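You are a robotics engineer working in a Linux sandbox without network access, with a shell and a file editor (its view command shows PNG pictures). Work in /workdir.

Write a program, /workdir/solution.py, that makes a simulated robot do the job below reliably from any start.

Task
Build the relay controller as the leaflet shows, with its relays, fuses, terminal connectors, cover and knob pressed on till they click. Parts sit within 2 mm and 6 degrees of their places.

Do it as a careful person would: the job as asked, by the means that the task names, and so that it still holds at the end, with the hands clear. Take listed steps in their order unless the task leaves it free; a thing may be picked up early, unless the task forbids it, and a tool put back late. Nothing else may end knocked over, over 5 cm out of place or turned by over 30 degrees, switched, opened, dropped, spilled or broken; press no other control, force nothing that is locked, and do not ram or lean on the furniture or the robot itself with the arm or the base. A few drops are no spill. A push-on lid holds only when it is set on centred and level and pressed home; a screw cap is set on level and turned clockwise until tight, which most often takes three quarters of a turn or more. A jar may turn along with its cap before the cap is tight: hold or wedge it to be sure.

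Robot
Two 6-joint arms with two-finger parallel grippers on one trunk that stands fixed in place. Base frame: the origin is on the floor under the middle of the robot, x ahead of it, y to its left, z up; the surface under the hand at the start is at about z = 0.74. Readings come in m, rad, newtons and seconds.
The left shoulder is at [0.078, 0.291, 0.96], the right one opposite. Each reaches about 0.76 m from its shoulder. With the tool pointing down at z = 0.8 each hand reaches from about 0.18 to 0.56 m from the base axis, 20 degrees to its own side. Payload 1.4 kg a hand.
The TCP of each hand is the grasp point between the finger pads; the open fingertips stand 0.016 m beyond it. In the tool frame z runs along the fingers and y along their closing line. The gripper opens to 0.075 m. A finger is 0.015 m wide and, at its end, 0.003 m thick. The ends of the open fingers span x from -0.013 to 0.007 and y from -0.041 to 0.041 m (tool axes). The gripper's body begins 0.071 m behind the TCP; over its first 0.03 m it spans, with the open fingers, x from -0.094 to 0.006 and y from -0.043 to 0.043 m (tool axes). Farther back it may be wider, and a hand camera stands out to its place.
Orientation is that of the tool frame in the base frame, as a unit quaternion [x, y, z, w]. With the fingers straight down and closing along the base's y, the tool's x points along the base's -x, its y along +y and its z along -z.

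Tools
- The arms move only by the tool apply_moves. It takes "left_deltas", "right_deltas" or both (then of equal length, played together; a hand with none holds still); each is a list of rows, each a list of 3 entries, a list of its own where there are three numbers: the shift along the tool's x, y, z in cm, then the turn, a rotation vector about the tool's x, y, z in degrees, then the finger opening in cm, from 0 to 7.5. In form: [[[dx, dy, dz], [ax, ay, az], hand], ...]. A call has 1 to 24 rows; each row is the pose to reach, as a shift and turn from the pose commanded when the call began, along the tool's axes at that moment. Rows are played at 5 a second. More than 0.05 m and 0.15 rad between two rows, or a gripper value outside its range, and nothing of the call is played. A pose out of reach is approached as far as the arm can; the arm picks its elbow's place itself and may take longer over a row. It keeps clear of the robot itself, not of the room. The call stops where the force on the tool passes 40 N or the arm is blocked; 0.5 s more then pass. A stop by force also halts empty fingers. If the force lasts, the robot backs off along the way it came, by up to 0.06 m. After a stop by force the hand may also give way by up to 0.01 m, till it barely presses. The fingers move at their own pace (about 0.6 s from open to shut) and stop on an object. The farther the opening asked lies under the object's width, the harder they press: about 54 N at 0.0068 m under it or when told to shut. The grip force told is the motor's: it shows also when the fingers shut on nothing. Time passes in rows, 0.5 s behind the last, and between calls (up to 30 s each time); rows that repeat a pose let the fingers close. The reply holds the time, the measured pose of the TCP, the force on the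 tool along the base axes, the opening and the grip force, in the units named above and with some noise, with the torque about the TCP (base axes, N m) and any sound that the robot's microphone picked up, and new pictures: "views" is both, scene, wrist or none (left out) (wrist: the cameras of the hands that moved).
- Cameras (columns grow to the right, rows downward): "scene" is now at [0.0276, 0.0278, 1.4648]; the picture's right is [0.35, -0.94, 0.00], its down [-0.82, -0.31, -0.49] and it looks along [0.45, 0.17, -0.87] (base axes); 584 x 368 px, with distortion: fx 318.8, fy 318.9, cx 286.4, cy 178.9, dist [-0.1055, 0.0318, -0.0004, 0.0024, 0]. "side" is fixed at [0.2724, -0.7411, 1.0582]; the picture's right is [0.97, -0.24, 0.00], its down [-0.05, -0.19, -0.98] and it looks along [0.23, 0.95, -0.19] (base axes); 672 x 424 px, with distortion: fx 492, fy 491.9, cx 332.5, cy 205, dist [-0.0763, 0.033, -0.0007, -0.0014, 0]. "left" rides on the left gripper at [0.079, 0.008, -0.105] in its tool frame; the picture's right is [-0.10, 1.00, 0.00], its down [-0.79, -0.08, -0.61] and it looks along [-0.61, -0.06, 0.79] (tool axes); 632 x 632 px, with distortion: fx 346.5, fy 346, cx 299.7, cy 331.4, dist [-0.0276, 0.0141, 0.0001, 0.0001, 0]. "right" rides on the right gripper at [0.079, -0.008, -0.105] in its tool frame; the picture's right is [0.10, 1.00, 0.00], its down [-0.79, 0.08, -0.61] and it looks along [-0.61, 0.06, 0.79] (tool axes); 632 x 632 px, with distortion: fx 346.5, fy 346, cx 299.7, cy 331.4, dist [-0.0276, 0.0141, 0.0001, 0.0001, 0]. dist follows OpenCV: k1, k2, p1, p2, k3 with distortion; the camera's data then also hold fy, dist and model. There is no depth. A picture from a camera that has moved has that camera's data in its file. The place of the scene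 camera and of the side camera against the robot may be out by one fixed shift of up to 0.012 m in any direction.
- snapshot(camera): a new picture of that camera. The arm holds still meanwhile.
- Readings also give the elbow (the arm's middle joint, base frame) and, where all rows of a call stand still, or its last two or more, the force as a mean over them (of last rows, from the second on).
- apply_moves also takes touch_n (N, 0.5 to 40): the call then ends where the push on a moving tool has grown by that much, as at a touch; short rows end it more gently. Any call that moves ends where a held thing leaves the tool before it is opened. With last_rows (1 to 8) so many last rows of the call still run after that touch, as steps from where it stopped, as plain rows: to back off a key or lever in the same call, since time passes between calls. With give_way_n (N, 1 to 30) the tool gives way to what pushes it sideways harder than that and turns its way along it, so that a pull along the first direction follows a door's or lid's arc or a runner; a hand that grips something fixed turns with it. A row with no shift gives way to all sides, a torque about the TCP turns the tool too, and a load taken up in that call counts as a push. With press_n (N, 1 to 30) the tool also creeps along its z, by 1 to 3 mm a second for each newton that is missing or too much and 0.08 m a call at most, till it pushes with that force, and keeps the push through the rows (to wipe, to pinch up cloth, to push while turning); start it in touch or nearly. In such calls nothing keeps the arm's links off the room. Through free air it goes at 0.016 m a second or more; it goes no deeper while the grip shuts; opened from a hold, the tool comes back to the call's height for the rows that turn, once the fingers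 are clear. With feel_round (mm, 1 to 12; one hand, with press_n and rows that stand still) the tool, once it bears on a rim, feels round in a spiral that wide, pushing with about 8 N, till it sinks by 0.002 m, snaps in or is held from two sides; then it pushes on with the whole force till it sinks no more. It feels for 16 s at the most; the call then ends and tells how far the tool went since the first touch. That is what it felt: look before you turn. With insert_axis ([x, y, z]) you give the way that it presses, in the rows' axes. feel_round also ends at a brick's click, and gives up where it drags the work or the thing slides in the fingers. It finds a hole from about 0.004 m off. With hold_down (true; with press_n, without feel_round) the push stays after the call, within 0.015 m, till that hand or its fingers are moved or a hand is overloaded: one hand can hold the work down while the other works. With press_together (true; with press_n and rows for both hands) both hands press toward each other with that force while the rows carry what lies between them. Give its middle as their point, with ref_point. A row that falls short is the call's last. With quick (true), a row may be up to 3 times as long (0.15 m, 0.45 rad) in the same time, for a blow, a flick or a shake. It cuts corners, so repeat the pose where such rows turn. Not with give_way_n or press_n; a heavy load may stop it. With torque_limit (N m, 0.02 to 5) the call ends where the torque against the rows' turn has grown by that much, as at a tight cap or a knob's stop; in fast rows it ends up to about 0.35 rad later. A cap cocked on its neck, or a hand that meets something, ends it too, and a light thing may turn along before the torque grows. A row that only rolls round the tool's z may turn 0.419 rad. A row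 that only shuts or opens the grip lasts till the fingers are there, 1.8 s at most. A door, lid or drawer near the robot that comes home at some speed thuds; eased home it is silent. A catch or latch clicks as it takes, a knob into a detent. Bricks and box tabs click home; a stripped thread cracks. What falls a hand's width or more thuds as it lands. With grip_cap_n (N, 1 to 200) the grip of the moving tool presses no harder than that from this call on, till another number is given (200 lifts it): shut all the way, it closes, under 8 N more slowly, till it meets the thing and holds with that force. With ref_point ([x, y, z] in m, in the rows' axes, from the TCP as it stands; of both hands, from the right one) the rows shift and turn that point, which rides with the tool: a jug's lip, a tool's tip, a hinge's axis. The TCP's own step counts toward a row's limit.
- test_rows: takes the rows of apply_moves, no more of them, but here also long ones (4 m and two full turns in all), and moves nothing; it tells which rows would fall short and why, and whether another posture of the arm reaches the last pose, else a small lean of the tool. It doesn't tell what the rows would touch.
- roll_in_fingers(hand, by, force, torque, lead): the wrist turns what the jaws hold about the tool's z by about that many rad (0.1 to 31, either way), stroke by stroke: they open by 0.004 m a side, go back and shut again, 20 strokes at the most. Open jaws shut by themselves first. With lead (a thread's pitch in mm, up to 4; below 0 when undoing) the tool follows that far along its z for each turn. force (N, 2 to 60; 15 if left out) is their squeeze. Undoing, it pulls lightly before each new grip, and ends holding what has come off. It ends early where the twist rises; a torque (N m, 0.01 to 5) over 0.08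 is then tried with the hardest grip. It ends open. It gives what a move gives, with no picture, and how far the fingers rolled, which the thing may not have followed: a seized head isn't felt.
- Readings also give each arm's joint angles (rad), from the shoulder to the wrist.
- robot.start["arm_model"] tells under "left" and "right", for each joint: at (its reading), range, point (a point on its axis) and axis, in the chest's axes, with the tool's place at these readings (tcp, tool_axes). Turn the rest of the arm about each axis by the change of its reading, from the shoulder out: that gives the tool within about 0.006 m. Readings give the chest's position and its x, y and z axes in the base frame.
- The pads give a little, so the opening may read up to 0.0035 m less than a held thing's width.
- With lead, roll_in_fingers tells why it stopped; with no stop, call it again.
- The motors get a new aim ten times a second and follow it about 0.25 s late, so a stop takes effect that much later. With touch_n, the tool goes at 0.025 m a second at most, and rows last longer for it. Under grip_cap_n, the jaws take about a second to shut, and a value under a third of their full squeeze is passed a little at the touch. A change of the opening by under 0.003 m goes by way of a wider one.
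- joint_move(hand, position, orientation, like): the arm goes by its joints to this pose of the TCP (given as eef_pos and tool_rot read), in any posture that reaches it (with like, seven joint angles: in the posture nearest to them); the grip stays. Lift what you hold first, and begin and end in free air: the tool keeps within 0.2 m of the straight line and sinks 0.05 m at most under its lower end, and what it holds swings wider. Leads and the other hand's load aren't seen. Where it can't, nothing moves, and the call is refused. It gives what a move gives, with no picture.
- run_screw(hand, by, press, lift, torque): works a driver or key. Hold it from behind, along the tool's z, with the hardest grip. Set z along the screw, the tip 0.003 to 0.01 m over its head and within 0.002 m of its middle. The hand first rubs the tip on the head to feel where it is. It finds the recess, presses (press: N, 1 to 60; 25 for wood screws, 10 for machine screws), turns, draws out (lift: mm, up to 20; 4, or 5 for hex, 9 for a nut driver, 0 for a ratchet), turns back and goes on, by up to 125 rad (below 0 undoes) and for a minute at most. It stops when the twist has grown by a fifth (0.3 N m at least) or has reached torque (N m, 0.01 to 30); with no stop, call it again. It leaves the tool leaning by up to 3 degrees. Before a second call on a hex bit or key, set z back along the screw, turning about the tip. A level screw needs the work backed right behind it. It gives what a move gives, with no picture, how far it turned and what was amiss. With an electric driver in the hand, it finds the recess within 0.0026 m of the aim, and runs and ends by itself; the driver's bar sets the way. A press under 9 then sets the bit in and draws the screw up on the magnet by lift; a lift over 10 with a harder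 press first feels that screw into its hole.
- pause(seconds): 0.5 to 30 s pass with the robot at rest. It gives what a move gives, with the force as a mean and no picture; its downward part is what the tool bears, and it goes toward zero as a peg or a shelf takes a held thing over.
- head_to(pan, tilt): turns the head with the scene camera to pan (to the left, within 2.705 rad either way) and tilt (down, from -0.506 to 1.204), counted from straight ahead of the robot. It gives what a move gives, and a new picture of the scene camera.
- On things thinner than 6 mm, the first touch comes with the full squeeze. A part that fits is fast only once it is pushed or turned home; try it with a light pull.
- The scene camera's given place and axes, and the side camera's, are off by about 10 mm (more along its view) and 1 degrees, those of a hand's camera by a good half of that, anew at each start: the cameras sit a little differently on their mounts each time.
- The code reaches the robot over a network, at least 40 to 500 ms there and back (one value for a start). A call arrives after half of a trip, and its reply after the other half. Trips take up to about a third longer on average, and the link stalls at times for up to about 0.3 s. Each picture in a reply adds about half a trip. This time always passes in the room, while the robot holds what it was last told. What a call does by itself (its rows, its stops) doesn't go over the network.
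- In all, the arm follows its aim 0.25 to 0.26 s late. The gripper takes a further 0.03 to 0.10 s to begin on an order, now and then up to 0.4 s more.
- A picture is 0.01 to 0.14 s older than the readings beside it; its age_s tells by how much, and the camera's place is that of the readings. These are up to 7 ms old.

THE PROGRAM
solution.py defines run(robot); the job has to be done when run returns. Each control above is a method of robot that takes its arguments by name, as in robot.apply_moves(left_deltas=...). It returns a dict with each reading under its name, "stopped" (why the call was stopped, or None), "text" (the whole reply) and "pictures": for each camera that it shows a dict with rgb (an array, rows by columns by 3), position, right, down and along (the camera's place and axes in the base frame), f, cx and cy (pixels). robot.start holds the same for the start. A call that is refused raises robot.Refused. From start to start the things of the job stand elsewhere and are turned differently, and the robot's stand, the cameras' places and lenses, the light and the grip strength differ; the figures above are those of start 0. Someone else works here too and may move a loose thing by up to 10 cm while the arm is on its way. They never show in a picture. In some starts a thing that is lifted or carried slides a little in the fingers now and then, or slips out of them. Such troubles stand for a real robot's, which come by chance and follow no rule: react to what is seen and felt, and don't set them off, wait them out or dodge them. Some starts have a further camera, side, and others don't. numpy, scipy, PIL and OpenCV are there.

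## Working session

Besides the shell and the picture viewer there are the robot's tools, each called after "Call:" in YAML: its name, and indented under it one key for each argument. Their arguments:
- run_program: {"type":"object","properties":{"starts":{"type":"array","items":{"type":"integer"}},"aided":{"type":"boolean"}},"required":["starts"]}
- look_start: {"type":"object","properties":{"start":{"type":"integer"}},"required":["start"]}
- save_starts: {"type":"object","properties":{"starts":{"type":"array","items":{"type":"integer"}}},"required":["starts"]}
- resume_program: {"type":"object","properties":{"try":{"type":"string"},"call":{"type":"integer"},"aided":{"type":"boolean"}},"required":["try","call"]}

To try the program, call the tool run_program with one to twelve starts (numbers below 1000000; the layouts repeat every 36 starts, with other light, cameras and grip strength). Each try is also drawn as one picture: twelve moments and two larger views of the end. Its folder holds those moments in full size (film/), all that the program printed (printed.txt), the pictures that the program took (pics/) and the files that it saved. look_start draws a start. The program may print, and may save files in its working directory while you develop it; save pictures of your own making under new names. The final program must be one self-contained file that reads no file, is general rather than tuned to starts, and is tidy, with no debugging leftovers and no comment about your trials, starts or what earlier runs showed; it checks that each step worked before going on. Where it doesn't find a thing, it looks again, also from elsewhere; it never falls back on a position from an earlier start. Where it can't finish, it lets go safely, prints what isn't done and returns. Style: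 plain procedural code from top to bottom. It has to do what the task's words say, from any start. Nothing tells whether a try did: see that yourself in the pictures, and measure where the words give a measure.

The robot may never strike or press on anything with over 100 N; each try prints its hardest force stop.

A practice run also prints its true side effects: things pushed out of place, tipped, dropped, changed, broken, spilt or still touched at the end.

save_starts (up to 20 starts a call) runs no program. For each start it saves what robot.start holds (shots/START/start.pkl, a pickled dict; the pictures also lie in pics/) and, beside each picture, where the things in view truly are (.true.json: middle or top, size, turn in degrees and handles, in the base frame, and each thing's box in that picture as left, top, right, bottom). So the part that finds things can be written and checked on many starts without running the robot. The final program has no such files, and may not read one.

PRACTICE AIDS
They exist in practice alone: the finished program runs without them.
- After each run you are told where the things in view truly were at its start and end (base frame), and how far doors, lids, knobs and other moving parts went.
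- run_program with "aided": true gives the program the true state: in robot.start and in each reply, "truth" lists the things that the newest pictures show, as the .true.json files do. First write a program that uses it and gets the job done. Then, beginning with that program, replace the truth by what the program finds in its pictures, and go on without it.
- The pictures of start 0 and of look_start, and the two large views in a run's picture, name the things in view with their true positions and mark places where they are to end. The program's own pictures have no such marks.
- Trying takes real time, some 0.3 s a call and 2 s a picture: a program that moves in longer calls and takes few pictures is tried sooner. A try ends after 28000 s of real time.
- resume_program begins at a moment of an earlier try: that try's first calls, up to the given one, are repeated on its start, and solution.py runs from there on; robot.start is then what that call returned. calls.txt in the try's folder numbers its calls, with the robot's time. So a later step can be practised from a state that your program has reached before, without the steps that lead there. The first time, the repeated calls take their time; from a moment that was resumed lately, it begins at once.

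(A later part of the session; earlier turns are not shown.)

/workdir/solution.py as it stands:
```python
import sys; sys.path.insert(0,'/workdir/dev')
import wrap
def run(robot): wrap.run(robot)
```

Call:
run_program:
  starts: [317,323,324,325,326,327,328,329,330,331,332,333]
  aided: true

```text
start 317: the program ran to its end; ended at 2095 s after 910 calls; force stops 0; side effects: none; picture: runs/056_start317/film.png
truly, at the start (base frame, m): grey controller housing middle [0.441, 0.105, 0.751], turned -98.0 degrees; green controller board middle [0.356, 0.436, 0.768], turned -114.0 degrees; blue plug-in relay middle [0.541, 0.091, 0.756], turned -71.0 degrees; blue plug-in relay middle [0.583, 0.01, 0.756], turned -66.0 degrees; blue plug-in relay middle [0.288, -0.216, 0.756], turned 25.0 degrees; blue plug-in relay middle [0.273, -0.271, 0.756], turned -94.0 degrees; yellow blade fuse middle [0.443, -0.098, 0.761], turned 180.0 degrees; red blade fuse middle [0.541, -0.052, 0.744], turned -142.0 degrees; green terminal connector middle [0.335, 0.166, 0.752], turned 138.0 degrees; green terminal connector middle [0.294, -0.065, 0.752], turned 71.0 degrees; green terminal connector middle [0.536, 0.027, 0.752], turned -161.0 degrees; orange terminal connector middle [0.263, -0.105, 0.752], turned -164.0 degrees; grey terminal connector middle [0.611, -0.306, 0.752], turned 173.0 degrees; grey controller cover middle [0.492, 0.367, 0.758], turned -93.0 degrees; black knob middle [0.594, 0.356, 0.748], turned -36.0 degrees; white parts tray middle [0.43, -0.2, 0.746], turned -90.0 degrees
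truly, at the end (base frame, m): grey controller housing middle [0.435, 0.171, 0.751], turned -112.0 degrees; green controller board middle [0.435, 0.171, 0.777], turned -111.0 degrees; blue plug-in relay middle [0.459, 0.232, 0.768], turned -111.0 degrees; blue plug-in relay middle [0.444, 0.193, 0.768], turned -112.0 degrees; blue plug-in relay middle [0.451, 0.213, 0.768], turned -112.0 degrees; blue plug-in relay middle [0.436, 0.174, 0.768], turned -112.0 degrees; yellow blade fuse middle [0.428, 0.152, 0.766], turned -111.0 degrees; red blade fuse middle [0.422, 0.136, 0.766], turned 69.0 degrees; green terminal connector middle [0.414, 0.229, 0.764], turned -112.0 degrees; green terminal connector middle [0.397, 0.186, 0.764], turned -111.0 degrees; green terminal connector middle [0.38, 0.143, 0.764], turned -110.0 degrees; orange terminal connector middle [0.49, 0.199, 0.764], turned -112.0 degrees; grey terminal connector middle [0.462, 0.128, 0.764], turned -112.0 degrees; grey controller cover middle [0.435, 0.171, 0.775], turned -112.0 degrees; black knob middle [0.412, 0.112, 0.802], turned -166.0 degrees
fitted: board
fitted: relay
fitted: relay
fitted: relay
fitted: relay
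fitted: yellow fuse
fitted: red fuse
fitted: green connector
fitted: green connector
fitted: green connector
fitted: grey connector
fitted: orange connector
fitted: cover
fitted: knob
calls 910 clock 2094.9 cpu 95

start 323: the program ran to its end; ended at 1609 s after 792 calls; force stops 0; side effects: none; picture: runs/056_start323/film.png
truly, at the start (base frame, m): grey controller housing middle [0.432, 0.363, 0.751], turned 16.0 degrees; green controller board middle [0.267, 0.585, 0.768], turned -120.0 degrees; blue plug-in relay middle [0.493, 0.076, 0.747], turned -115.0 degrees; blue plug-in relay middle [0.292, 0.282, 0.756], turned -61.0 degrees; blue plug-in relay middle [0.509, -0.022, 0.756], turned 62.0 degrees; blue plug-in relay middle [0.496, -0.183, 0.756], turned -49.0 degrees; yellow blade fuse middle [0.536, 0.204, 0.744], turned 13.0 degrees; red blade fuse middle [0.528, 0.102, 0.744], turned 22.0 degrees; green terminal connector middle [0.335, 0.189, 0.752], turned -109.0 degrees; green terminal connector middle [0.25, 0.167, 0.752], turned 27.0 degrees; green terminal connector middle [0.223, 0.052, 0.752], turned -110.0 degrees; orange terminal connector middle [0.465, 0.196, 0.752], turned 103.0 degrees; grey terminal connector middle [0.403, -0.154, 0.752], turned -13.0 degrees; grey controller cover middle [0.46, 0.553, 0.758], turned 170.0 degrees; black knob middle [0.251, 0.335, 0.748], turned -104.0 degrees; white parts tray middle [0.372, 0.008, 0.746], turned -90.0 degrees
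truly, at the end (base frame, m): grey controller housing middle [0.417, 0.406, 0.751], turned -75.0 degrees; green controller board middle [0.417, 0.406, 0.777], turned -74.0 degrees; blue plug-in relay middle [0.404, 0.449, 0.768], turned -75.0 degrees; blue plug-in relay middle [0.399, 0.47, 0.768], turned -75.0 degrees; blue plug-in relay middle [0.41, 0.429, 0.768], turned -74.0 degrees; blue plug-in relay middle [0.416, 0.409, 0.768], turned -74.0 degrees; yellow blade fuse middle [0.422, 0.387, 0.766], turned 106.0 degrees; red blade fuse middle [0.426, 0.37, 0.766], turned 106.0 degrees; green terminal connector middle [0.377, 0.395, 0.764], turned -75.0 degrees; green terminal connector middle [0.365, 0.439, 0.764], turned -74.0 degrees; green terminal connector middle [0.389, 0.351, 0.764], turned -74.0 degrees; orange terminal connector middle [0.444, 0.461, 0.764], turned -75.0 degrees; grey terminal connector middle [0.464, 0.388, 0.764], turned -75.0 degrees; grey controller cover middle [0.417, 0.406, 0.775], turned -75.0 degrees; black knob middle [0.433, 0.345, 0.802], turned 140.0 degrees; green probe cassette middle [0.35, -0.82, 0.755], turned -90.0 degrees
fitted: board
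fitted: relay
fitted: relay
fitted: relay
fitted: relay
fitted: yellow fuse
fitted: red fuse
fitted: green connector
fitted: green connector
fitted: green connector
fitted: grey connector
fitted: orange connector
fitted: cover
fitted: knob
calls 792 clock 1609.0 cpu 73

start 324: the program ran to its end; ended at 1450 s after 749 calls; force stops 0; side effects: none; picture: runs/056_start324/film.png
truly, at the start (base frame, m): grey controller housing middle [0.635, 0.064, 0.751], turned -89.0 degrees; green controller board middle [0.426, 0.338, 0.768], turned -98.0 degrees; blue plug-in relay middle [0.549, 0.192, 0.756], turned 84.0 degrees; blue plug-in relay middle [0.466, -0.038, 0.756], turned -150.0 degrees; blue plug-in relay middle [0.403, 0.007, 0.756], turned -129.0 degrees; blue plug-in relay middle [0.301, -0.06, 0.756], turned 55.0 degrees; yellow blade fuse middle [0.35, -0.044, 0.744], turned 165.0 degrees; red blade fuse middle [0.51, 0.061, 0.744], turned 147.0 degrees; green terminal connector middle [0.345, 0.139, 0.752], turned -16.0 degrees; green terminal connector middle [0.407, -0.041, 0.752], turned 36.0 degrees; green terminal connector middle [0.472, 0.156, 0.752], turned 38.0 degrees; orange terminal connector middle [0.611, -0.083, 0.752], turned -130.0 degrees; grey terminal connector middle [0.349, 0.037, 0.752], turned -105.0 degrees; grey controller cover middle [0.725, 0.279, 0.758], turned 169.0 degrees; black knob middle [0.594, 0.215, 0.748], turned 177.0 degrees; white parts tray middle [0.48, -0.2, 0.746], turned -90.0 degrees
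truly, at the end (base frame, m): grey controller housing middle [0.398, 0.147, 0.751], turned -115.0 degrees; green controller board middle [0.397, 0.147, 0.777], turned -115.0 degrees; blue plug-in relay middle [0.408, 0.169, 0.768], turned -116.0 degrees; blue plug-in relay middle [0.399, 0.15, 0.768], turned -116.0 degrees; blue plug-in relay middle [0.426, 0.207, 0.768], turned -115.0 degrees; blue plug-in relay middle [0.417, 0.188, 0.768], turned -116.0 degrees; yellow blade fuse middle [0.389, 0.129, 0.766], turned 65.0 degrees; red blade fuse middle [0.382, 0.114, 0.766], turned 65.0 degrees; green terminal connector middle [0.36, 0.165, 0.764], turned -115.0 degrees; green terminal connector middle [0.341, 0.123, 0.764], turned -114.0 degrees; green terminal connector middle [0.38, 0.206, 0.764], turned -115.0 degrees; orange terminal connector middle [0.611, -0.083, 0.752], turned -130.0 degrees; grey terminal connector middle [0.347, 0.037, 0.752], turned -104.0 degrees; grey controller cover middle [0.725, 0.279, 0.758], turned 169.0 degrees; black knob middle [0.594, 0.215, 0.748], turned 177.0 degrees
fitted: board
fitted: relay
fitted: relay
fitted: relay
fitted: relay
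fitted: yellow fuse
fitted: red fuse
fitted: green connector
fitted: green connector
fitted: green connector
stopped because the grey connector is not to be found; not fitted: grey connector, orange connector, cover, knob
calls 749 clock 1450.0 cpu 88

start 325: the program ran to its end; ended at 1595 s after 766 calls; force stops 0; side effects: none; picture: runs/056_start325/film.png
truly, at the start (base frame, m): grey controller housing middle [0.338, 0.082, 0.751], turned 3.0 degrees; green controller board middle [0.309, 0.383, 0.768], turned -157.0 degrees; blue plug-in relay middle [0.225, 0.194, 0.756], turned -27.0 degrees; blue plug-in relay middle [0.589, 0.189, 0.756], turned 19.0 degrees; blue plug-in relay middle [0.352, -0.013, 0.756], turned -139.0 degrees; blue plug-in relay middle [0.514, -0.226, 0.756], turned 93.0 degrees; yellow blade fuse middle [0.296, 0.259, 0.744], turned 30.0 degrees; red blade fuse middle [0.556, -0.125, 0.744], turned 161.0 degrees; green terminal connector middle [0.53, 0.149, 0.752], turned -133.0 degrees; green terminal connector middle [0.468, 0.115, 0.752], turned -143.0 degrees; green terminal connector middle [0.564, 0.077, 0.752], turned -144.0 degrees; orange terminal connector middle [0.395, -0.005, 0.752], turned 126.0 degrees; grey terminal connector middle [0.373, -0.311, 0.752], turned 158.0 degrees; grey controller cover middle [0.489, 0.344, 0.758], turned 77.0 degrees; black knob middle [0.565, 0.282, 0.748], turned -162.0 degrees; white parts tray middle [0.38, -0.15, 0.746], turned -90.0 degrees
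truly, at the end (base frame, m): grey controller housing middle [0.324, 0.588, 0.751], turned 135.0 degrees; green controller board middle [0.324, 0.588, 0.777], turned 136.0 degrees; blue plug-in relay middle [0.371, 0.542, 0.768], turned 136.0 degrees; blue plug-in relay middle [0.341, 0.571, 0.768], turned 135.0 degrees; blue plug-in relay middle [0.356, 0.557, 0.768], turned 135.0 degrees; blue plug-in relay middle [0.326, 0.586, 0.768], turned 135.0 degrees; yellow blade fuse middle [0.309, 0.602, 0.766], turned -44.0 degrees; red blade fuse middle [0.297, 0.614, 0.766], turned -44.0 degrees; green terminal connector middle [0.352, 0.618, 0.764], turned 135.0 degrees; green terminal connector middle [0.385, 0.585, 0.764], turned 136.0 degrees; green terminal connector middle [0.32, 0.65, 0.764], turned 135.0 degrees; orange terminal connector middle [0.328, 0.527, 0.764], turned 135.0 degrees; grey terminal connector middle [0.273, 0.58, 0.764], turned 135.0 degrees; grey controller cover middle [0.324, 0.588, 0.775], turned 135.0 degrees; black knob middle [0.279, 0.632, 0.802], turned -101.0 degrees
fitted: board
fitted: relay
fitted: relay
fitted: relay
fitted: relay
fitted: yellow fuse
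fitted: red fuse
fitted: green connector
fitted: green connector
fitted: green connector
fitted: grey connector
fitted: orange connector
fitted: cover
fitted: knob
calls 766 clock 1595.2 cpu 70

start 326: the program ran to its end; ended at 1461 s after 772 calls; force stops 0; side effects: none; picture: runs/056_start326/film.png
truly, at the start (base frame, m): grey controller housing middle [0.428, 0.057, 0.751], turned -92.0 degrees; green controller board middle [0.333, 0.436, 0.768], turned -91.0 degrees; blue plug-in relay middle [0.563, -0.068, 0.756], turned 1.0 degrees; blue plug-in relay middle [0.228, -0.002, 0.756], turned -67.0 degrees; blue plug-in relay middle [0.59, -0.152, 0.756], turned 47.0 degrees; blue plug-in relay middle [0.319, -0.044, 0.756], turned -126.0 degrees; yellow blade fuse middle [0.438, -0.382, 0.744], turned -52.0 degrees; red blade fuse middle [0.238, -0.24, 0.744], turned -125.0 degrees; green terminal connector middle [0.28, 0.112, 0.752], turned -17.0 degrees; green terminal connector middle [0.24, -0.094, 0.752], turned 172.0 degrees; green terminal connector middle [0.345, 0.082, 0.752], turned -67.0 degrees; orange terminal connector middle [0.528, -0.032, 0.752], turned -119.0 degrees; grey terminal connector middle [0.557, 0.013, 0.752], turned 99.0 degrees; grey controller cover middle [0.527, 0.274, 0.758], turned -22.0 degrees; black knob middle [0.564, 0.172, 0.748], turned 4.0 degrees; white parts tray middle [0.38, -0.2, 0.746], turned -90.0 degrees
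truly, at the end (base frame, m): grey controller housing middle [0.417, 0.161, 0.751], turned -111.0 degrees; green controller board middle [0.417, 0.161, 0.777], turned -111.0 degrees; blue plug-in relay middle [0.425, 0.184, 0.768], turned -111.0 degrees; blue plug-in relay middle [0.44, 0.223, 0.768], turned -111.0 degrees; blue plug-in relay middle [0.418, 0.164, 0.768], turned -111.0 degrees; blue plug-in relay middle [0.433, 0.203, 0.768], turned -111.0 degrees; yellow blade fuse middle [0.409, 0.143, 0.766], turned 69.0 degrees; red blade fuse middle [0.404, 0.127, 0.766], turned 69.0 degrees; green terminal connector middle [0.378, 0.176, 0.764], turned -111.0 degrees; green terminal connector middle [0.362, 0.133, 0.764], turned -110.0 degrees; green terminal connector middle [0.395, 0.219, 0.764], turned -112.0 degrees; orange terminal connector middle [0.471, 0.19, 0.764], turned -111.0 degrees; grey terminal connector middle [0.444, 0.119, 0.764], turned -111.0 degrees; grey controller cover middle [0.417, 0.161, 0.775], turned -111.0 degrees; black knob middle [0.394, 0.103, 0.802], turned -167.0 degrees
fitted: board
fitted: relay
fitted: relay
fitted: relay
fitted: relay
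fitted: yellow fuse
fitted: red fuse
fitted: green connector
fitted: green connector
fitted: green connector
fitted: grey connector
fitted: orange connector
fitted: cover
fitted: knob
calls 772 clock 1461.4 cpu 70

start 327: the program ran to its end; ended at 1439 s after 755 calls; force stops 0; side effects: none; picture: runs/056_start327/film.png
truly, at the start (base frame, m): grey controller housing middle [0.364, 0.178, 0.751], turned -163.0 degrees; green controller board middle [0.301, 0.413, 0.768], turned 12.0 degrees; blue plug-in relay middle [0.504, 0.141, 0.756], turned 128.0 degrees; blue plug-in relay middle [0.561, -0.181, 0.756], turned 27.0 degrees; blue plug-in relay middle [0.275, 0.056, 0.756], turned 64.0 degrees; blue plug-in relay middle [0.548, 0.039, 0.756], turned -134.0 degrees; yellow blade fuse middle [0.314, -0.388, 0.744], turned -161.0 degrees; red blade fuse middle [0.465, 0.03, 0.744], turned 65.0 degrees; green terminal connector middle [0.407, -0.417, 0.752], turned 138.0 degrees; green terminal connector middle [0.257, -0.246, 0.752], turned 85.0 degrees; green terminal connector middle [0.373, -0.005, 0.752], turned 42.0 degrees; orange terminal connector middle [0.239, -0.147, 0.752], turned 101.0 degrees; grey terminal connector middle [0.518, -0.233, 0.752], turned -153.0 degrees; grey controller cover middle [0.455, 0.422, 0.758], turned 75.0 degrees; black knob middle [0.264, 0.312, 0.748], turned -134.0 degrees; white parts tray middle [0.38, -0.2, 0.746], turned -90.0 degrees
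truly, at the end (base frame, m): grey controller housing middle [0.393, 0.154, 0.751], turned 66.0 degrees; green controller board middle [0.393, 0.154, 0.777], turned 66.0 degrees; blue plug-in relay middle [0.392, 0.151, 0.768], turned 66.0 degrees; blue plug-in relay middle [0.367, 0.093, 0.768], turned 66.0 degrees; blue plug-in relay middle [0.384, 0.132, 0.768], turned 66.0 degrees; yellow blade fuse middle [0.402, 0.172, 0.766], turned -114.0 degrees; red blade fuse middle [0.408, 0.188, 0.766], turned -114.0 degrees; green terminal connector middle [0.45, 0.179, 0.764], turned 66.0 degrees; green terminal connector middle [0.431, 0.137, 0.764], turned 66.0 degrees; green terminal connector middle [0.412, 0.095, 0.764], turned 66.0 degrees; orange terminal connector middle [0.337, 0.128, 0.764], turned 66.0 degrees; grey terminal connector middle [0.368, 0.198, 0.764], turned 66.0 degrees; grey controller cover middle [0.393, 0.154, 0.775], turned 66.0 degrees; black knob middle [0.419, 0.211, 0.802], turned -50.0 degrees
fitted: board
fitted: relay
fitted: relay
fitted: relay
fitted: relay
fitted: yellow fuse
fitted: red fuse
fitted: green connector
fitted: green connector
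fitted: green connector
fitted: grey connector
fitted: orange connector
fitted: cover
fitted: knob
calls 755 clock 1439.1 cpu 72

start 328: the program ran to its end; ended at 1362 s after 762 calls; force stops 0; side effects: none; picture: runs/056_start328/film.png
truly, at the start (base frame, m): grey controller housing middle [0.569, 0.32, 0.751], turned -4.0 degrees; green controller board middle [0.369, 0.426, 0.768], turned -179.0 degrees; blue plug-in relay middle [0.411, 0.105, 0.756], turned -170.0 degrees; blue plug-in relay middle [0.315, -0.015, 0.756], turned -141.0 degrees; blue plug-in relay middle [0.531, 0.078, 0.747], turned -67.0 degrees; blue plug-in relay middle [0.64, 0.137, 0.756], turned 106.0 degrees; yellow blade fuse middle [0.347, -0.223, 0.744], turned 122.0 degrees; red blade fuse middle [0.612, 0.061, 0.744], turned -104.0 degrees; green terminal connector middle [0.708, -0.029, 0.752], turned -45.0 degrees; green terminal connector middle [0.601, -0.229, 0.752], turned -13.0 degrees; green terminal connector middle [0.486, 0.146, 0.752], turned 74.0 degrees; orange terminal connector middle [0.33, 0.209, 0.752], turned 128.0 degrees; grey terminal connector middle [0.318, 0.073, 0.752], turned 117.0 degrees; grey controller cover middle [0.447, 0.205, 0.758], turned -178.0 degrees; black knob middle [0.603, 0.483, 0.748], turned 6.0 degrees; white parts tray middle [0.48, -0.05, 0.746], turned -90.0 degrees
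truly, at the end (base frame, m): grey controller housing middle [0.388, 0.443, 0.751], turned 114.0 degrees; green controller board middle [0.389, 0.444, 0.777], turned 114.0 degrees; blue plug-in relay middle [0.416, 0.384, 0.768], turned 114.0 degrees; blue plug-in relay middle [0.407, 0.402, 0.768], turned 114.0 degrees; blue plug-in relay middle [0.399, 0.422, 0.768], turned 114.0 degrees; blue plug-in relay middle [0.39, 0.441, 0.768], turned 114.0 degrees; yellow blade fuse middle [0.381, 0.462, 0.766], turned -66.0 degrees; red blade fuse middle [0.374, 0.477, 0.767], turned -66.0 degrees; green terminal connector middle [0.426, 0.46, 0.764], turned 114.0 degrees; green terminal connector middle [0.407, 0.502, 0.764], turned 114.0 degrees; green terminal connector middle [0.445, 0.418, 0.764], turned 114.0 degrees; orange terminal connector middle [0.37, 0.385, 0.764], turned 114.0 degrees; grey terminal connector middle [0.339, 0.454, 0.764], turned 114.0 degrees; grey controller cover middle [0.388, 0.443, 0.775], turned 114.0 degrees; black knob middle [0.363, 0.501, 0.802], turned -25.0 degrees
fitted: board
fitted: relay
fitted: relay
fitted: relay
fitted: relay
fitted: yellow fuse
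fitted: red fuse
fitted: green connector
fitted: green connector
fitted: green connector
fitted: grey connector
fitted: orange connector
fitted: cover
fitted: knob
calls 762 clock 1361.9 cpu 74

start 329: the program ran to its end; ended at 1650 s after 909 calls; force stops 0; side effects: none; picture: runs/056_start329/film.png
truly, at the start (base frame, m): grey controller housing middle [0.42, 0.161, 0.751], turned 73.0 degrees; green controller board middle [0.341, 0.484, 0.768], turned 119.0 degrees; blue plug-in relay middle [0.232, -0.084, 0.756], turned 90.0 degrees; blue plug-in relay middle [0.271, 0.005, 0.756], turned -110.0 degrees; blue plug-in relay middle [0.591, 0.218, 0.756], turned 153.0 degrees; blue plug-in relay middle [0.532, -0.018, 0.756], turned 167.0 degrees; yellow blade fuse middle [0.281, 0.197, 0.744], turned -65.0 degrees; red blade fuse middle [0.268, -0.08, 0.744], turned -10.0 degrees; green terminal connector middle [0.262, 0.089, 0.752], turned 15.0 degrees; green terminal connector middle [0.251, 0.132, 0.752], turned 43.0 degrees; green terminal connector middle [0.493, -0.283, 0.752], turned -167.0 degrees; orange terminal connector middle [0.309, 0.107, 0.752], turned 126.0 degrees; grey terminal connector middle [0.245, -0.2, 0.752], turned 159.0 degrees; grey controller cover middle [0.351, 0.329, 0.758], turned -180.0 degrees; black knob middle [0.531, 0.315, 0.748], turned 158.0 degrees; white parts tray middle [0.38, -0.1, 0.746], turned -90.0 degrees
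truly, at the end (base frame, m): grey controller housing middle [0.44, 0.131, 0.751], turned 63.0 degrees; green controller board middle [0.44, 0.131, 0.777], turned 63.0 degrees; blue plug-in relay middle [0.42, 0.091, 0.768], turned 63.0 degrees; blue plug-in relay middle [0.411, 0.072, 0.768], turned 63.0 degrees; blue plug-in relay middle [0.43, 0.109, 0.768], turned 63.0 degrees; blue plug-in relay middle [0.439, 0.128, 0.768], turned 63.0 degrees; yellow blade fuse middle [0.45, 0.149, 0.766], turned -117.0 degrees; red blade fuse middle [0.457, 0.164, 0.766], turned 63.0 degrees; green terminal connector middle [0.477, 0.112, 0.764], turned 63.0 degrees; green terminal connector middle [0.456, 0.071, 0.764], turned 63.0 degrees; green terminal connector middle [0.498, 0.153, 0.764], turned 62.0 degrees; orange terminal connector middle [0.383, 0.109, 0.764], turned 63.0 degrees; grey terminal connector middle [0.418, 0.176, 0.764], turned 63.0 degrees; grey controller cover middle [0.44, 0.131, 0.775], turned 63.0 degrees; black knob middle [0.469, 0.187, 0.802], turned -149.0 degrees
fitted: board
fitted: relay
fitted: relay
fitted: relay
fitted: relay
fitted: yellow fuse
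fitted: red fuse
fitted: green connector
fitted: green connector
fitted: green connector
fitted: grey connector
fitted: orange connector
fitted: cover
fitted: knob
calls 909 clock 1649.6 cpu 98

start 330: the program ran to its end; ended at 1579 s after 829 calls; force stops 0; side effects: none; picture: runs/056_start330/film.png
truly, at the start (base frame, m): grey controller housing middle [0.437, 0.178, 0.751], turned -91.0 degrees; green controller board middle [0.379, 0.589, 0.768], turned 69.0 degrees; blue plug-in relay middle [0.609, -0.043, 0.756], turned 158.0 degrees; blue plug-in relay middle [0.332, -0.231, 0.756], turned -86.0 degrees; blue plug-in relay middle [0.599, -0.201, 0.756], turned -30.0 degrees; blue plug-in relay middle [0.546, 0.222, 0.756], turned 79.0 degrees; yellow blade fuse middle [0.254, 0.045, 0.744], turned -108.0 degrees; red blade fuse middle [0.324, 0.236, 0.744], turned 175.0 degrees; green terminal connector middle [0.307, 0.028, 0.752], turned -93.0 degrees; green terminal connector middle [0.654, -0.095, 0.752], turned 73.0 degrees; green terminal connector middle [0.302, -0.086, 0.752], turned -127.0 degrees; orange terminal connector middle [0.325, -0.2, 0.752], turned 81.0 degrees; grey terminal connector middle [0.28, -0.238, 0.752], turned -40.0 degrees; grey controller cover middle [0.425, 0.348, 0.758], turned 1.0 degrees; black knob middle [0.611, 0.19, 0.748], turned -139.0 degrees; white parts tray middle [0.43, -0.1, 0.746], turned -90.0 degrees
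truly, at the end (base frame, m): grey controller housing middle [0.44, 0.211, 0.751], turned -104.0 degrees; green controller board middle [0.44, 0.211, 0.777], turned -104.0 degrees; blue plug-in relay middle [0.446, 0.235, 0.768], turned -105.0 degrees; blue plug-in relay middle [0.451, 0.255, 0.768], turned -105.0 degrees; blue plug-in relay middle [0.441, 0.214, 0.768], turned -105.0 degrees; blue plug-in relay middle [0.457, 0.275, 0.768], turned -104.0 degrees; yellow blade fuse middle [0.435, 0.192, 0.766], turned 76.0 degrees; red blade fuse middle [0.431, 0.175, 0.766], turned 76.0 degrees; green terminal connector middle [0.412, 0.266, 0.764], turned -105.0 degrees; green terminal connector middle [0.389, 0.177, 0.764], turned -103.0 degrees; green terminal connector middle [0.401, 0.221, 0.764], turned -105.0 degrees; orange terminal connector middle [0.491, 0.246, 0.764], turned -104.0 degrees; grey terminal connector middle [0.473, 0.172, 0.764], turned -104.0 degrees; grey controller cover middle [0.44, 0.211, 0.775], turned -104.0 degrees; black knob middle [0.425, 0.15, 0.802], turned 2.0 degrees
fitted: board
fitted: relay
fitted: relay
fitted: relay
fitted: relay
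fitted: yellow fuse
fitted: red fuse
fitted: green connector
fitted: green connector
fitted: green connector
fitted: grey connector
fitted: orange connector
fitted: cover
fitted: knob
calls 829 clock 1579.0 cpu 76

start 331: the program ran to its end; ended at 1707 s after 834 calls; force stops 0; side effects: none; picture: runs/056_start331/film.png
truly, at the start (base frame, m): grey controller housing middle [0.469, 0.28, 0.751], turned -178.0 degrees; green controller board middle [0.288, 0.461, 0.768], turned -96.0 degrees; blue plug-in relay middle [0.266, 0.051, 0.747], turned 76.0 degrees; blue plug-in relay middle [0.594, 0.196, 0.756], turned 14.0 degrees; blue plug-in relay middle [0.382, 0.165, 0.756], turned 44.0 degrees; blue plug-in relay middle [0.546, -0.132, 0.756], turned -47.0 degrees; yellow blade fuse middle [0.302, 0.252, 0.744], turned -112.0 degrees; red blade fuse middle [0.526, 0.121, 0.744], turned -165.0 degrees; green terminal connector middle [0.595, 0.058, 0.752], turned 11.0 degrees; green terminal connector middle [0.234, -0.05, 0.752], turned -66.0 degrees; green terminal connector middle [0.46, -0.218, 0.752], turned 17.0 degrees; orange terminal connector middle [0.374, 0.095, 0.747], turned -98.0 degrees; grey terminal connector middle [0.289, 0.172, 0.752], turned -143.0 degrees; grey controller cover middle [0.52, 0.606, 0.758], turned -19.0 degrees; black knob middle [0.6, 0.424, 0.748], turned 97.0 degrees; white parts tray middle [0.38, -0.05, 0.746], turned -90.0 degrees
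truly, at the end (base frame, m): grey controller housing middle [0.438, 0.324, 0.751], turned 94.0 degrees; green controller board middle [0.438, 0.324, 0.777], turned 94.0 degrees; blue plug-in relay middle [0.442, 0.258, 0.768], turned 94.0 degrees; blue plug-in relay middle [0.439, 0.3, 0.768], turned 94.0 degrees; blue plug-in relay middle [0.441, 0.279, 0.768], turned 93.0 degrees; yellow blade fuse middle [0.437, 0.344, 0.767], turned -86.0 degrees; red blade fuse middle [0.435, 0.361, 0.766], turned -86.0 degrees; green terminal connector middle [0.479, 0.327, 0.764], turned 94.0 degrees; green terminal connector middle [0.482, 0.281, 0.764], turned 93.0 degrees; green terminal connector middle [0.475, 0.373, 0.764], turned 94.0 degrees; orange terminal connector middle [0.4, 0.275, 0.764], turned 94.0 degrees; grey terminal connector middle [0.395, 0.351, 0.764], turned 94.0 degrees; grey controller cover middle [0.438, 0.324, 0.775], turned 94.0 degrees; black knob middle [0.433, 0.387, 0.802], turned 131.0 degrees
fitted: board
fitted: relay
fitted: relay
fitted: relay
fitted: relay
fitted: yellow fuse
fitted: red fuse
fitted: green connector
fitted: green connector
fitted: green connector
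fitted: grey connector
fitted: orange connector
fitted: cover
fitted: knob
calls 834 clock 1706.4 cpu 74

start 332: the program ran to its end; ended at 1390 s after 756 calls; force stops 0; side effects: none; picture: runs/056_start332/film.png
truly, at the start (base frame, m): grey controller housing middle [0.503, 0.178, 0.751], turned 159.0 degrees; green controller board middle [0.368, 0.445, 0.768], turned -30.0 degrees; blue plug-in relay middle [0.623, -0.003, 0.756], turned 1.0 degrees; blue plug-in relay middle [0.587, -0.241, 0.756], turned -23.0 degrees; blue plug-in relay middle [0.286, -0.114, 0.756], turned -19.0 degrees; blue plug-in relay middle [0.357, 0.108, 0.756], turned 154.0 degrees; yellow blade fuse middle [0.279, 0.06, 0.744], turned 69.0 degrees; red blade fuse middle [0.448, 0.036, 0.744], turned 51.0 degrees; green terminal connector middle [0.585, -0.014, 0.752], turned 33.0 degrees; green terminal connector middle [0.247, 0.127, 0.752], turned 67.0 degrees; green terminal connector middle [0.407, -0.239, 0.752], turned 132.0 degrees; orange terminal connector middle [0.301, -0.021, 0.752], turned -135.0 degrees; grey terminal connector middle [0.353, 0.166, 0.752], turned -30.0 degrees; grey controller cover middle [0.595, 0.504, 0.758], turned 59.0 degrees; black knob middle [0.281, 0.246, 0.748], turned 31.0 degrees; white parts tray middle [0.43, -0.1, 0.746], turned -90.0 degrees
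truly, at the end (base frame, m): grey controller housing middle [0.477, 0.259, 0.751], turned -95.0 degrees; green controller board middle [0.477, 0.259, 0.777], turned -95.0 degrees; blue plug-in relay middle [0.479, 0.283, 0.768], turned -95.0 degrees; blue plug-in relay middle [0.478, 0.262, 0.768], turned -95.0 degrees; blue plug-in relay middle [0.481, 0.304, 0.768], turned -96.0 degrees; blue plug-in relay middle [0.483, 0.325, 0.768], turned -95.0 degrees; yellow blade fuse middle [0.475, 0.239, 0.766], turned 85.0 degrees; red blade fuse middle [0.474, 0.222, 0.766], turned 85.0 degrees; green terminal connector middle [0.436, 0.263, 0.764], turned -94.0 degrees; green terminal connector middle [0.44, 0.308, 0.764], turned -95.0 degrees; green terminal connector middle [0.433, 0.217, 0.764], turned -95.0 degrees; orange terminal connector middle [0.522, 0.302, 0.764], turned -95.0 degrees; grey terminal connector middle [0.516, 0.226, 0.764], turned -95.0 degrees; grey controller cover middle [0.477, 0.259, 0.775], turned -95.0 degrees; black knob middle [0.472, 0.197, 0.802], turned -112.0 degrees
fitted: board
fitted: relay
fitted: relay
fitted: relay
fitted: relay
fitted: yellow fuse
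fitted: red fuse
fitted: green connector
fitted: green connector
fitted: green connector
fitted: grey connector
fitted: orange connector
fitted: cover
fitted: knob
calls 756 clock 1390.3 cpu 87

start 333: the program ran to its end; ended at 1546 s after 852 calls; force stops 0; side effects: none; picture: runs/056_start333/film.png
truly, at the start (base frame, m): grey controller housing middle [0.397, 0.261, 0.751], turned 177.0 degrees; green controller board middle [0.38, 0.526, 0.768], turned 130.0 degrees; blue plug-in relay middle [0.564, -0.027, 0.756], turned 42.0 degrees; blue plug-in relay middle [0.484, 0.11, 0.756], turned -31.0 degrees; blue plug-in relay middle [0.275, -0.129, 0.756], turned 125.0 degrees; blue plug-in relay middle [0.405, 0.079, 0.756], turned 173.0 degrees; yellow blade fuse middle [0.292, 0.063, 0.744], turned -133.0 degrees; red blade fuse middle [0.308, -0.25, 0.744], turned 97.0 degrees; green terminal connector middle [0.35, 0.095, 0.752], turned 2.0 degrees; green terminal connector middle [0.418, 0.126, 0.752], turned 73.0 degrees; green terminal connector middle [0.489, -0.237, 0.752], turned 19.0 degrees; orange terminal connector middle [0.56, -0.112, 0.752], turned 127.0 degrees; grey terminal connector middle [0.524, 0.218, 0.752], turned -130.0 degrees; grey controller cover middle [0.579, 0.409, 0.758], turned -61.0 degrees; black knob middle [0.256, 0.419, 0.748], turned -68.0 degrees; white parts tray middle [0.43, -0.1, 0.746], turned -90.0 degrees
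truly, at the end (base frame, m): grey controller housing middle [0.453, 0.348, 0.751], turned -98.0 degrees; green controller board middle [0.453, 0.348, 0.777], turned -98.0 degrees; blue plug-in relay middle [0.453, 0.351, 0.768], turned -98.0 degrees; blue plug-in relay middle [0.459, 0.392, 0.768], turned -98.0 degrees; blue plug-in relay middle [0.456, 0.372, 0.768], turned -98.0 degrees; blue plug-in relay middle [0.462, 0.413, 0.768], turned -99.0 degrees; yellow blade fuse middle [0.45, 0.328, 0.766], turned 82.0 degrees; red blade fuse middle [0.447, 0.311, 0.766], turned 82.0 degrees; green terminal connector middle [0.419, 0.399, 0.764], turned -98.0 degrees; green terminal connector middle [0.412, 0.354, 0.764], turned -99.0 degrees; green terminal connector middle [0.405, 0.308, 0.764], turned -99.0 degrees; orange terminal connector middle [0.5, 0.387, 0.764], turned -99.0 degrees; grey terminal connector middle [0.489, 0.312, 0.764], turned -98.0 degrees; grey controller cover middle [0.453, 0.348, 0.775], turned -98.0 degrees; black knob middle [0.443, 0.285, 0.802], turned 135.0 degrees
fitted: board
fitted: relay
fitted: relay
fitted: relay
fitted: relay
fitted: yellow fuse
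fitted: red fuse
fitted: green connector
fitted: green connector
fitted: green connector
fitted: grey connector
fitted: orange connector
fitted: cover
fitted: knob
calls 852 clock 1545.9 cpu 83
```

```bash
cd /workdir && cp final_054.py solution.py; L=runs/056_start324/log.txt; grep -n "notice view" $L | grep '|' | cut -c1-520 | head -3; grep -n "grey" $L | grep -v '|' | sed -E 's/<(tray|board|cover|housing|green|orange|relay|red|yellow|knob)[^>]*>//g' | cut -c1-170 | head -50
```

```text
43:  43   93.2   notice view43 -> list16 | tray(481,-204), board(431,332), cover(725,270), housing(636,58), leaflet(840,-138), red fuse?(505,57), yellow f?(346,-46), grey con?(352,31), relay?(471,-45), relay?(409,1), knob?(587,202), relay?(553,187), relay?(304,-61), green co?(410,-45), green co?(349,136), green co?(476,152), orange c?(611,-88) 
868: 733 1408.0     notice view733 -> [<tray (481.2,-204.4,740.0 y89.6)> <cover (726.0,270.0,740.0 y168.9)> <housing (401.1,142.2,740.0 y-115.8)> <grey connector (350.3,29.0,740.0 y0.0)> <knob (587.8,202.7,740.0 y0.0)> <orange connector (611.1,-88.0,740.0 y0.0)>] | tray(481,-204), cover(726,270), leaflet(840,-138), orange c?(611,-88), housing(401,142), knob?(588,203), grey con?(350,29) 
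882: 744 1436.7     notice view744 -> [<tray (479.2,-203.6,740.0 y89.4)> <cover (724.6,269.2,740.0 y168.8)> <housing (401.3,142.2,740.0 y-115.8)> <grey connector (351.6,29.7,740.0 y0.0)> <orange connector (613.4,-88.8,740.0 y50.1)> <knob (588.7,202.4,740.0 y0.0)>] | tray(479,-204), cover(725,269), leaflet(840,-138), orange c(613,-89), housing(401,142), knob?(589,202), grey con?(352,30) 
52:  47  101.1       notice view47 -> [    <grey connector (596.6,208.4,740.0 y0.0)> ]  
69:  68  142.9       notice view68 -> [  <grey connector (310.0,414.0,740.0 y0.0)>]  
86:  79  168.9       notice view79 -> [  <grey connector (359.0,385.9,740.0 y0.0)>]  
103: 100  210.2       notice view100 -> [  <grey connector (313.4,587.3,740.0 y0.0)> <grey connector (550.6,576.7,740.0 y0.0)>]  
108: 100  210.2   clear_away <grey connector (313.4,587.3,740.0 y0.0)>
109: 100  210.2     inspect <grey connector (313.4,587.3,740.0 y0.0)> 0
113: 102  213.4     inspect <grey connector (313.4,587.3,740.0 y0.0)> 1
115: 104  216.4       notice view104 -> [ <grey connector (497.6,615.1,740.0 y0.0)> <grey connector (329.0,500.9,740.0 y0.0)> <grey connector (328.1,652.1,740.0 y0.0)>]  
116: 104  216.4         identify view104 grey connector share 0.30 (316.7,656.0,740.6 y179.9 t0.6) ['3.92', '3.83', '3.58']
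118: 104  216.4     inspect <grey connector (313.4,587.3,740.0 y0.0)> 2
121: 106  221.5       notice view106 -> [  <grey connector (512.0,603.0,740.0 y0.0)> <grey connector (552.1,312.7,740.0 y0.0)> <grey connector (315.7,657.4,740.0 y0.0)>] 
122: 106  221.5         identify view106 grey connector share 0.04 (287.7,660.7,757.0 y163.1 rest2 t0.6) ['4.14', '4.08', '4.07']
124: 106  221.5     inspect <grey connector (313.4,587.3,740.0 y0.0)> 3
126: 108  225.7       notice view108 -> [ <grey connector (457.8,653.1,740.0 y0.0)>]  
128: 108  225.7     inspect <grey connector (313.4,587.3,740.0 y0.0)> 4
130: 110  228.8       notice view110 -> [ <grey connector (325.3,500.7,740.0 y0.0)> <grey connector (323.6,653.1,740.0 y0.0)>]  
131: 110  228.8         identify view110 grey connector share 0.31 (315.3,657.2,739.6 y-179.3 t2.2) ['3.87', '3.51', '3.26']
138: 112  233.1       notice view112 -> [  <grey connector (316.1,605.1,740.0 y0.0)> <grey connector (533.8,568.6,740.0 y0.0)>]  
181: 122  245.5         notice view122 -> [     <grey connector (545.6,363.4,740.0 y0.0)>]  
189: 124  248.5       notice view124 -> [  <grey connector (309.6,592.7,740.0 y0.0)>]  
194: 124  248.5   clear_away <grey connector (439.3,100.6,740.0 y0.0)>
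195: 124  248.5     inspect <grey connector (439.3,100.6,740.0 y0.0)> 0
206: 128  258.1       notice view128 -> [  <grey connector (314.4,582.1,740.0 y0.0)> <grey connector (547.3,571.3,740.0 y0.0)> <grey connector (310.1,471.8,740.0 y0.0)>] 
235: 151  302.8   clear_away <grey connector (342.9,33.7,740.0 y0.0)>
236: 151  302.8     inspect <grey connector (342.9,33.7,740.0 y0.0)> 0
247: 155  313.0       notice view155 -> [  <grey connector (313.6,593.1,740.0 y0.0)> <grey connector (533.1,562.3,740.0 y0.0)>]  
258: 157  318.4         identify view157 grey connector share 0.06 (450.2,-28.4,755.2 y170.2 rest1 t0.4) ['3.38', '3.32', '3.29']
273: 176  360.1       notice view176 -> [  <grey connector (310.3,473.3,740.0 y0.0)>]  
298: 197  404.4       notice view197 -> [  <grey connector (562.6,401.8,740.0 y0.0)>  <grey connector (675.4,423.3,740.0 y0.0)>]  
380: 262  520.0         identify view262 grey connector share 0.00 (382.3,397.4,740.0 y90.0) ['4.42', '4.40', '4.34']
422: 295  580.3         identify view295 grey connector share 0.31 (313.3,-96.5,756.4 y1.4 rest2 t11.7) ['3.89', '3.69', '3.69']
462: 331  645.7       notice view331 -> [ <grey connector (673.3,-153.7,740.0 y0.0)>    ]  
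545: 422  829.9       notice view422 -> [    <grey connector (342.7,10.7,740.0 y0.0)>]  
669: 553 1074.6       notice view553 -> [ <grey connector (435.4,-62.5,740.0 y0.0)>   ]  
734: 622 1200.8       notice view622 -> [  <grey connector (300.2,345.2,740.0 y0.0)>]  
736: 622 1200.8         identify view622 grey connector share 0.02 (291.9,351.5,740.0 y-42.2 t0.2) ['3.87', '3.62', '3.33']
771: 653 1257.2       notice view653 -> [ <grey connector (481.6,8.0,740.0 y0.0)> <grey connector (543.8,533.7,740.0 y0.0)> ]  
807: 684 1313.9       notice view684 -> [ <grey connector (328.7,-365.8,740.0 y0.0)> <grey connector (608.7,-193.2,740.0 y0.0)> ]  
839: 712 1366.5 mount grey connector
840: 712 1366.5   locate grey connector
841: 712 1366.5     inspect <grey connector (471.6,624.8,740.0 y0.0)> 0
842: 715 1372.8       notice view715 -> [<grey connector (373.4,635.8,740.0 y0.0)> <grey connector (562.4,636.5,740.0 y0.0)>]  
844: 715 1372.8     inspect <grey connector (373.4,635.8,740.0 y0.0)> 1
845: 717 1376.0       notice view717 -> [<grey connector (389.2,550.9,740.0 y0.0)>]  
847: 717 1376.0     inspect <grey connector (389.2,550.9,740.0 y0.0)> 2
848: 719 1380.2       notice view719 -> [<grey connector (307.9,596.3,740.0 y0.0)> ]  
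850: 719 1380.2     inspect <grey connector (307.9,596.3,740.0 y0.0)> 3
853: 721 1383.4     inspect <grey connector (562.4,636.5,740.0 y0.0)> 4
856: 724 1387.7     inspect <grey connector (328.7,-365.8,740.0 y0.0)> 5
860: 727 1395.5     inspect <grey connector (608.7,-193.2,740.0 y0.0)> 6
```

```bash
cd /workdir && L=runs/056_start324/log.txt; sed -n '862,892p' $L | sed -E 's/<(tray|board|cover|green|orange|relay|red|yellow|knob)[^>]*>//g' | cut -c1-200; echo; sed -n '235,246p' $L | cut -c1-200; python tools/ov.py 056_start324 100:f 715:f 737:f 740:f 747:f 153:f 2>&1 | tail -3
```

```text
 730 1400.2         fit view730 cover share 0.64 (727.5,270.3,742.1 y169.3 t1.0) [ 3.   3.3  2.  -0.6  0.8  0.2]
 730 1400.2       notice view730 -> [  ]  
 730 1400.2     = False  
 733 1408.0       fit view733 tray share 0.90 (481.2,-204.4,738.4 y89.6) [ 2.5 -0.2 -1.6 -0.  -0.  -0.2]
 733 1408.0       fit view733 cover share 0.81 (726.0,270.0,739.9 y168.9 t1.1) [ 1.4  0.6 -0.1  0.8 -0.7 -0.4]
 733 1408.0       fit view733 unit share 0.81 (401.1,142.2,741.7 y-115.8 t0.4) [ 0.3 -0.5  1.7 -0.4 -0.2 -0.4]
 733 1408.0     notice view733 -> [  <housing (401.1,142.2,740.0 y-115.8)> <grey connector (350.3,29.0,740.0 y0.0)>  ] | tray(481,-204), cover(726,270), leaflet(840,-138), orange c?(611,-88), housing(
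 733 1408.0     inspect <grey connector (350.3,29.0,740.0 y0.0)> 8
 736 1414.7         fit view736 tray share 0.79 (480.8,-205.0,745.5 y89.9 t0.4) [-0.7  0.4  5.5  0.3  0.3  0.3]
 736 1414.7         fit view736 unit share 0.80 (399.8,141.2,740.1 y-115.5 t1.3) [ 1.5 -0.7  0.1  0.2 -1.3  0.3]
 736 1414.7       notice view736 -> [ <housing (399.8,141.2,740.0 y-115.5)> <grey connector (636.6,-154.7,740.0 y0.0)> ]  
 736 1414.7     = False  
 736 1414.7     inspect <grey connector (636.6,-154.7,740.0 y0.0)> 9
 741 1428.2         fit view741 cover share 0.63 (723.3,265.2,743.8 y168.2 t0.9) [ 1.7  5.2  3.8 -0.7  0.5 -0.7]
 741 1428.2       notice view741 -> [ ]  
 741 1428.2         identify view741 orange connector share 0.72 (613.7,-88.8,739.7 y50.1 t1.1) ['10.58', '10.19', '10.07']
 741 1428.2     = False  
 744 1436.7       fit view744 tray share 0.93 (479.2,-203.6,741.8 y89.4 t0.3) [ 1.4  1.6  1.8  0.3  0.1 -0.4]
 744 1436.7       fit view744 cover share 0.80 (724.6,269.2,741.4 y168.8 t1.0) [-0.4 -4.2  1.4  0.8 -0.6  0.6]
 744 1436.7       fit view744 unit share 0.80 (401.3,142.2,740.5 y-115.8 t0.4) [-1.6  0.9  0.5 -0.2 -0.3 -0.3]
 744 1436.7     notice view744 -> [  <housing (401.3,142.2,740.0 y-115.8)> <grey connector (351.6,29.7,740.0 y0.0)>  ] | tray(479,-204), cover(725,269), leaflet(840,-138), orange c(613,-89), housing(4
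 744 1436.7     inspect <grey connector (351.6,29.7,740.0 y0.0)> 11
 747 1443.2         fit view747 tray share 0.65 (480.2,-203.6,745.4 y91.0 t0.7) [ 0.  -1.   5.4 -0.6 -0.3  1.5]
 747 1443.2         fit view747 unit share 0.76 (399.9,141.4,740.2 y-115.4 t1.2) [ 1.4 -0.9  0.2  0.2 -1.2  0.4]
 747 1443.2       notice view747 -> [ <housing (399.9,141.4,740.0 y-115.4)> ]  
 747 1443.2     = False  
 747 1443.2 withdraw 
 749 1450.0 = None  
 749 1450.0 END cpu 88

 151  302.8   clear_away <grey connector (342.9,33.7,740.0 y0.0)>
 151  302.8     inspect <grey connector (342.9,33.7,740.0 y0.0)> 0
 153  307.9         fit view153 tray share 0.80 (486.3,-207.7,743.2 y91.3 t1.0) [-3.4 -5.4  3.2 -0.8  0.6  1.7]
 153  307.9       notice view153 -> list12  
 153  307.9         identify view153 relay share 0.59 (408.4,-0.1,777.2 y-130.2 rest5 t2.0) ['2.83', '2.68', '2.30']
 153  307.9         identify view153 yellow fuse share 0.92 (368.5,-57.3,744.8 y-14.9 rest2 t2.6) ['3.78', '3.78', '3.76']
 153  307.9     = False  
 153  307.9   = None  
 153  307.9   locate housing
 153  307.9     inspect <housing (415.2,547.7,740.0 y124.6)> 0
 155  313.0         fit view155 board share 0.92 (435.0,337.1,741.3 y-98.3 t0.7) [-0.4 -0.1 -0.3 -0.3  0.7 -0. ]
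 155  313.0         fit view155 housing share 0.84 (415.3,548.2,742.8 y124.6 t0.7) [ 0.3 -0.3  2.8 -0.4 -0.6  0. ]
```

```bash
cd /workdir && python tools/ov.py 056_start324 100:f 715:f 736:f 741:f 747:f 153:f 2>&1 | tail -3
```

```text
(no output)
```

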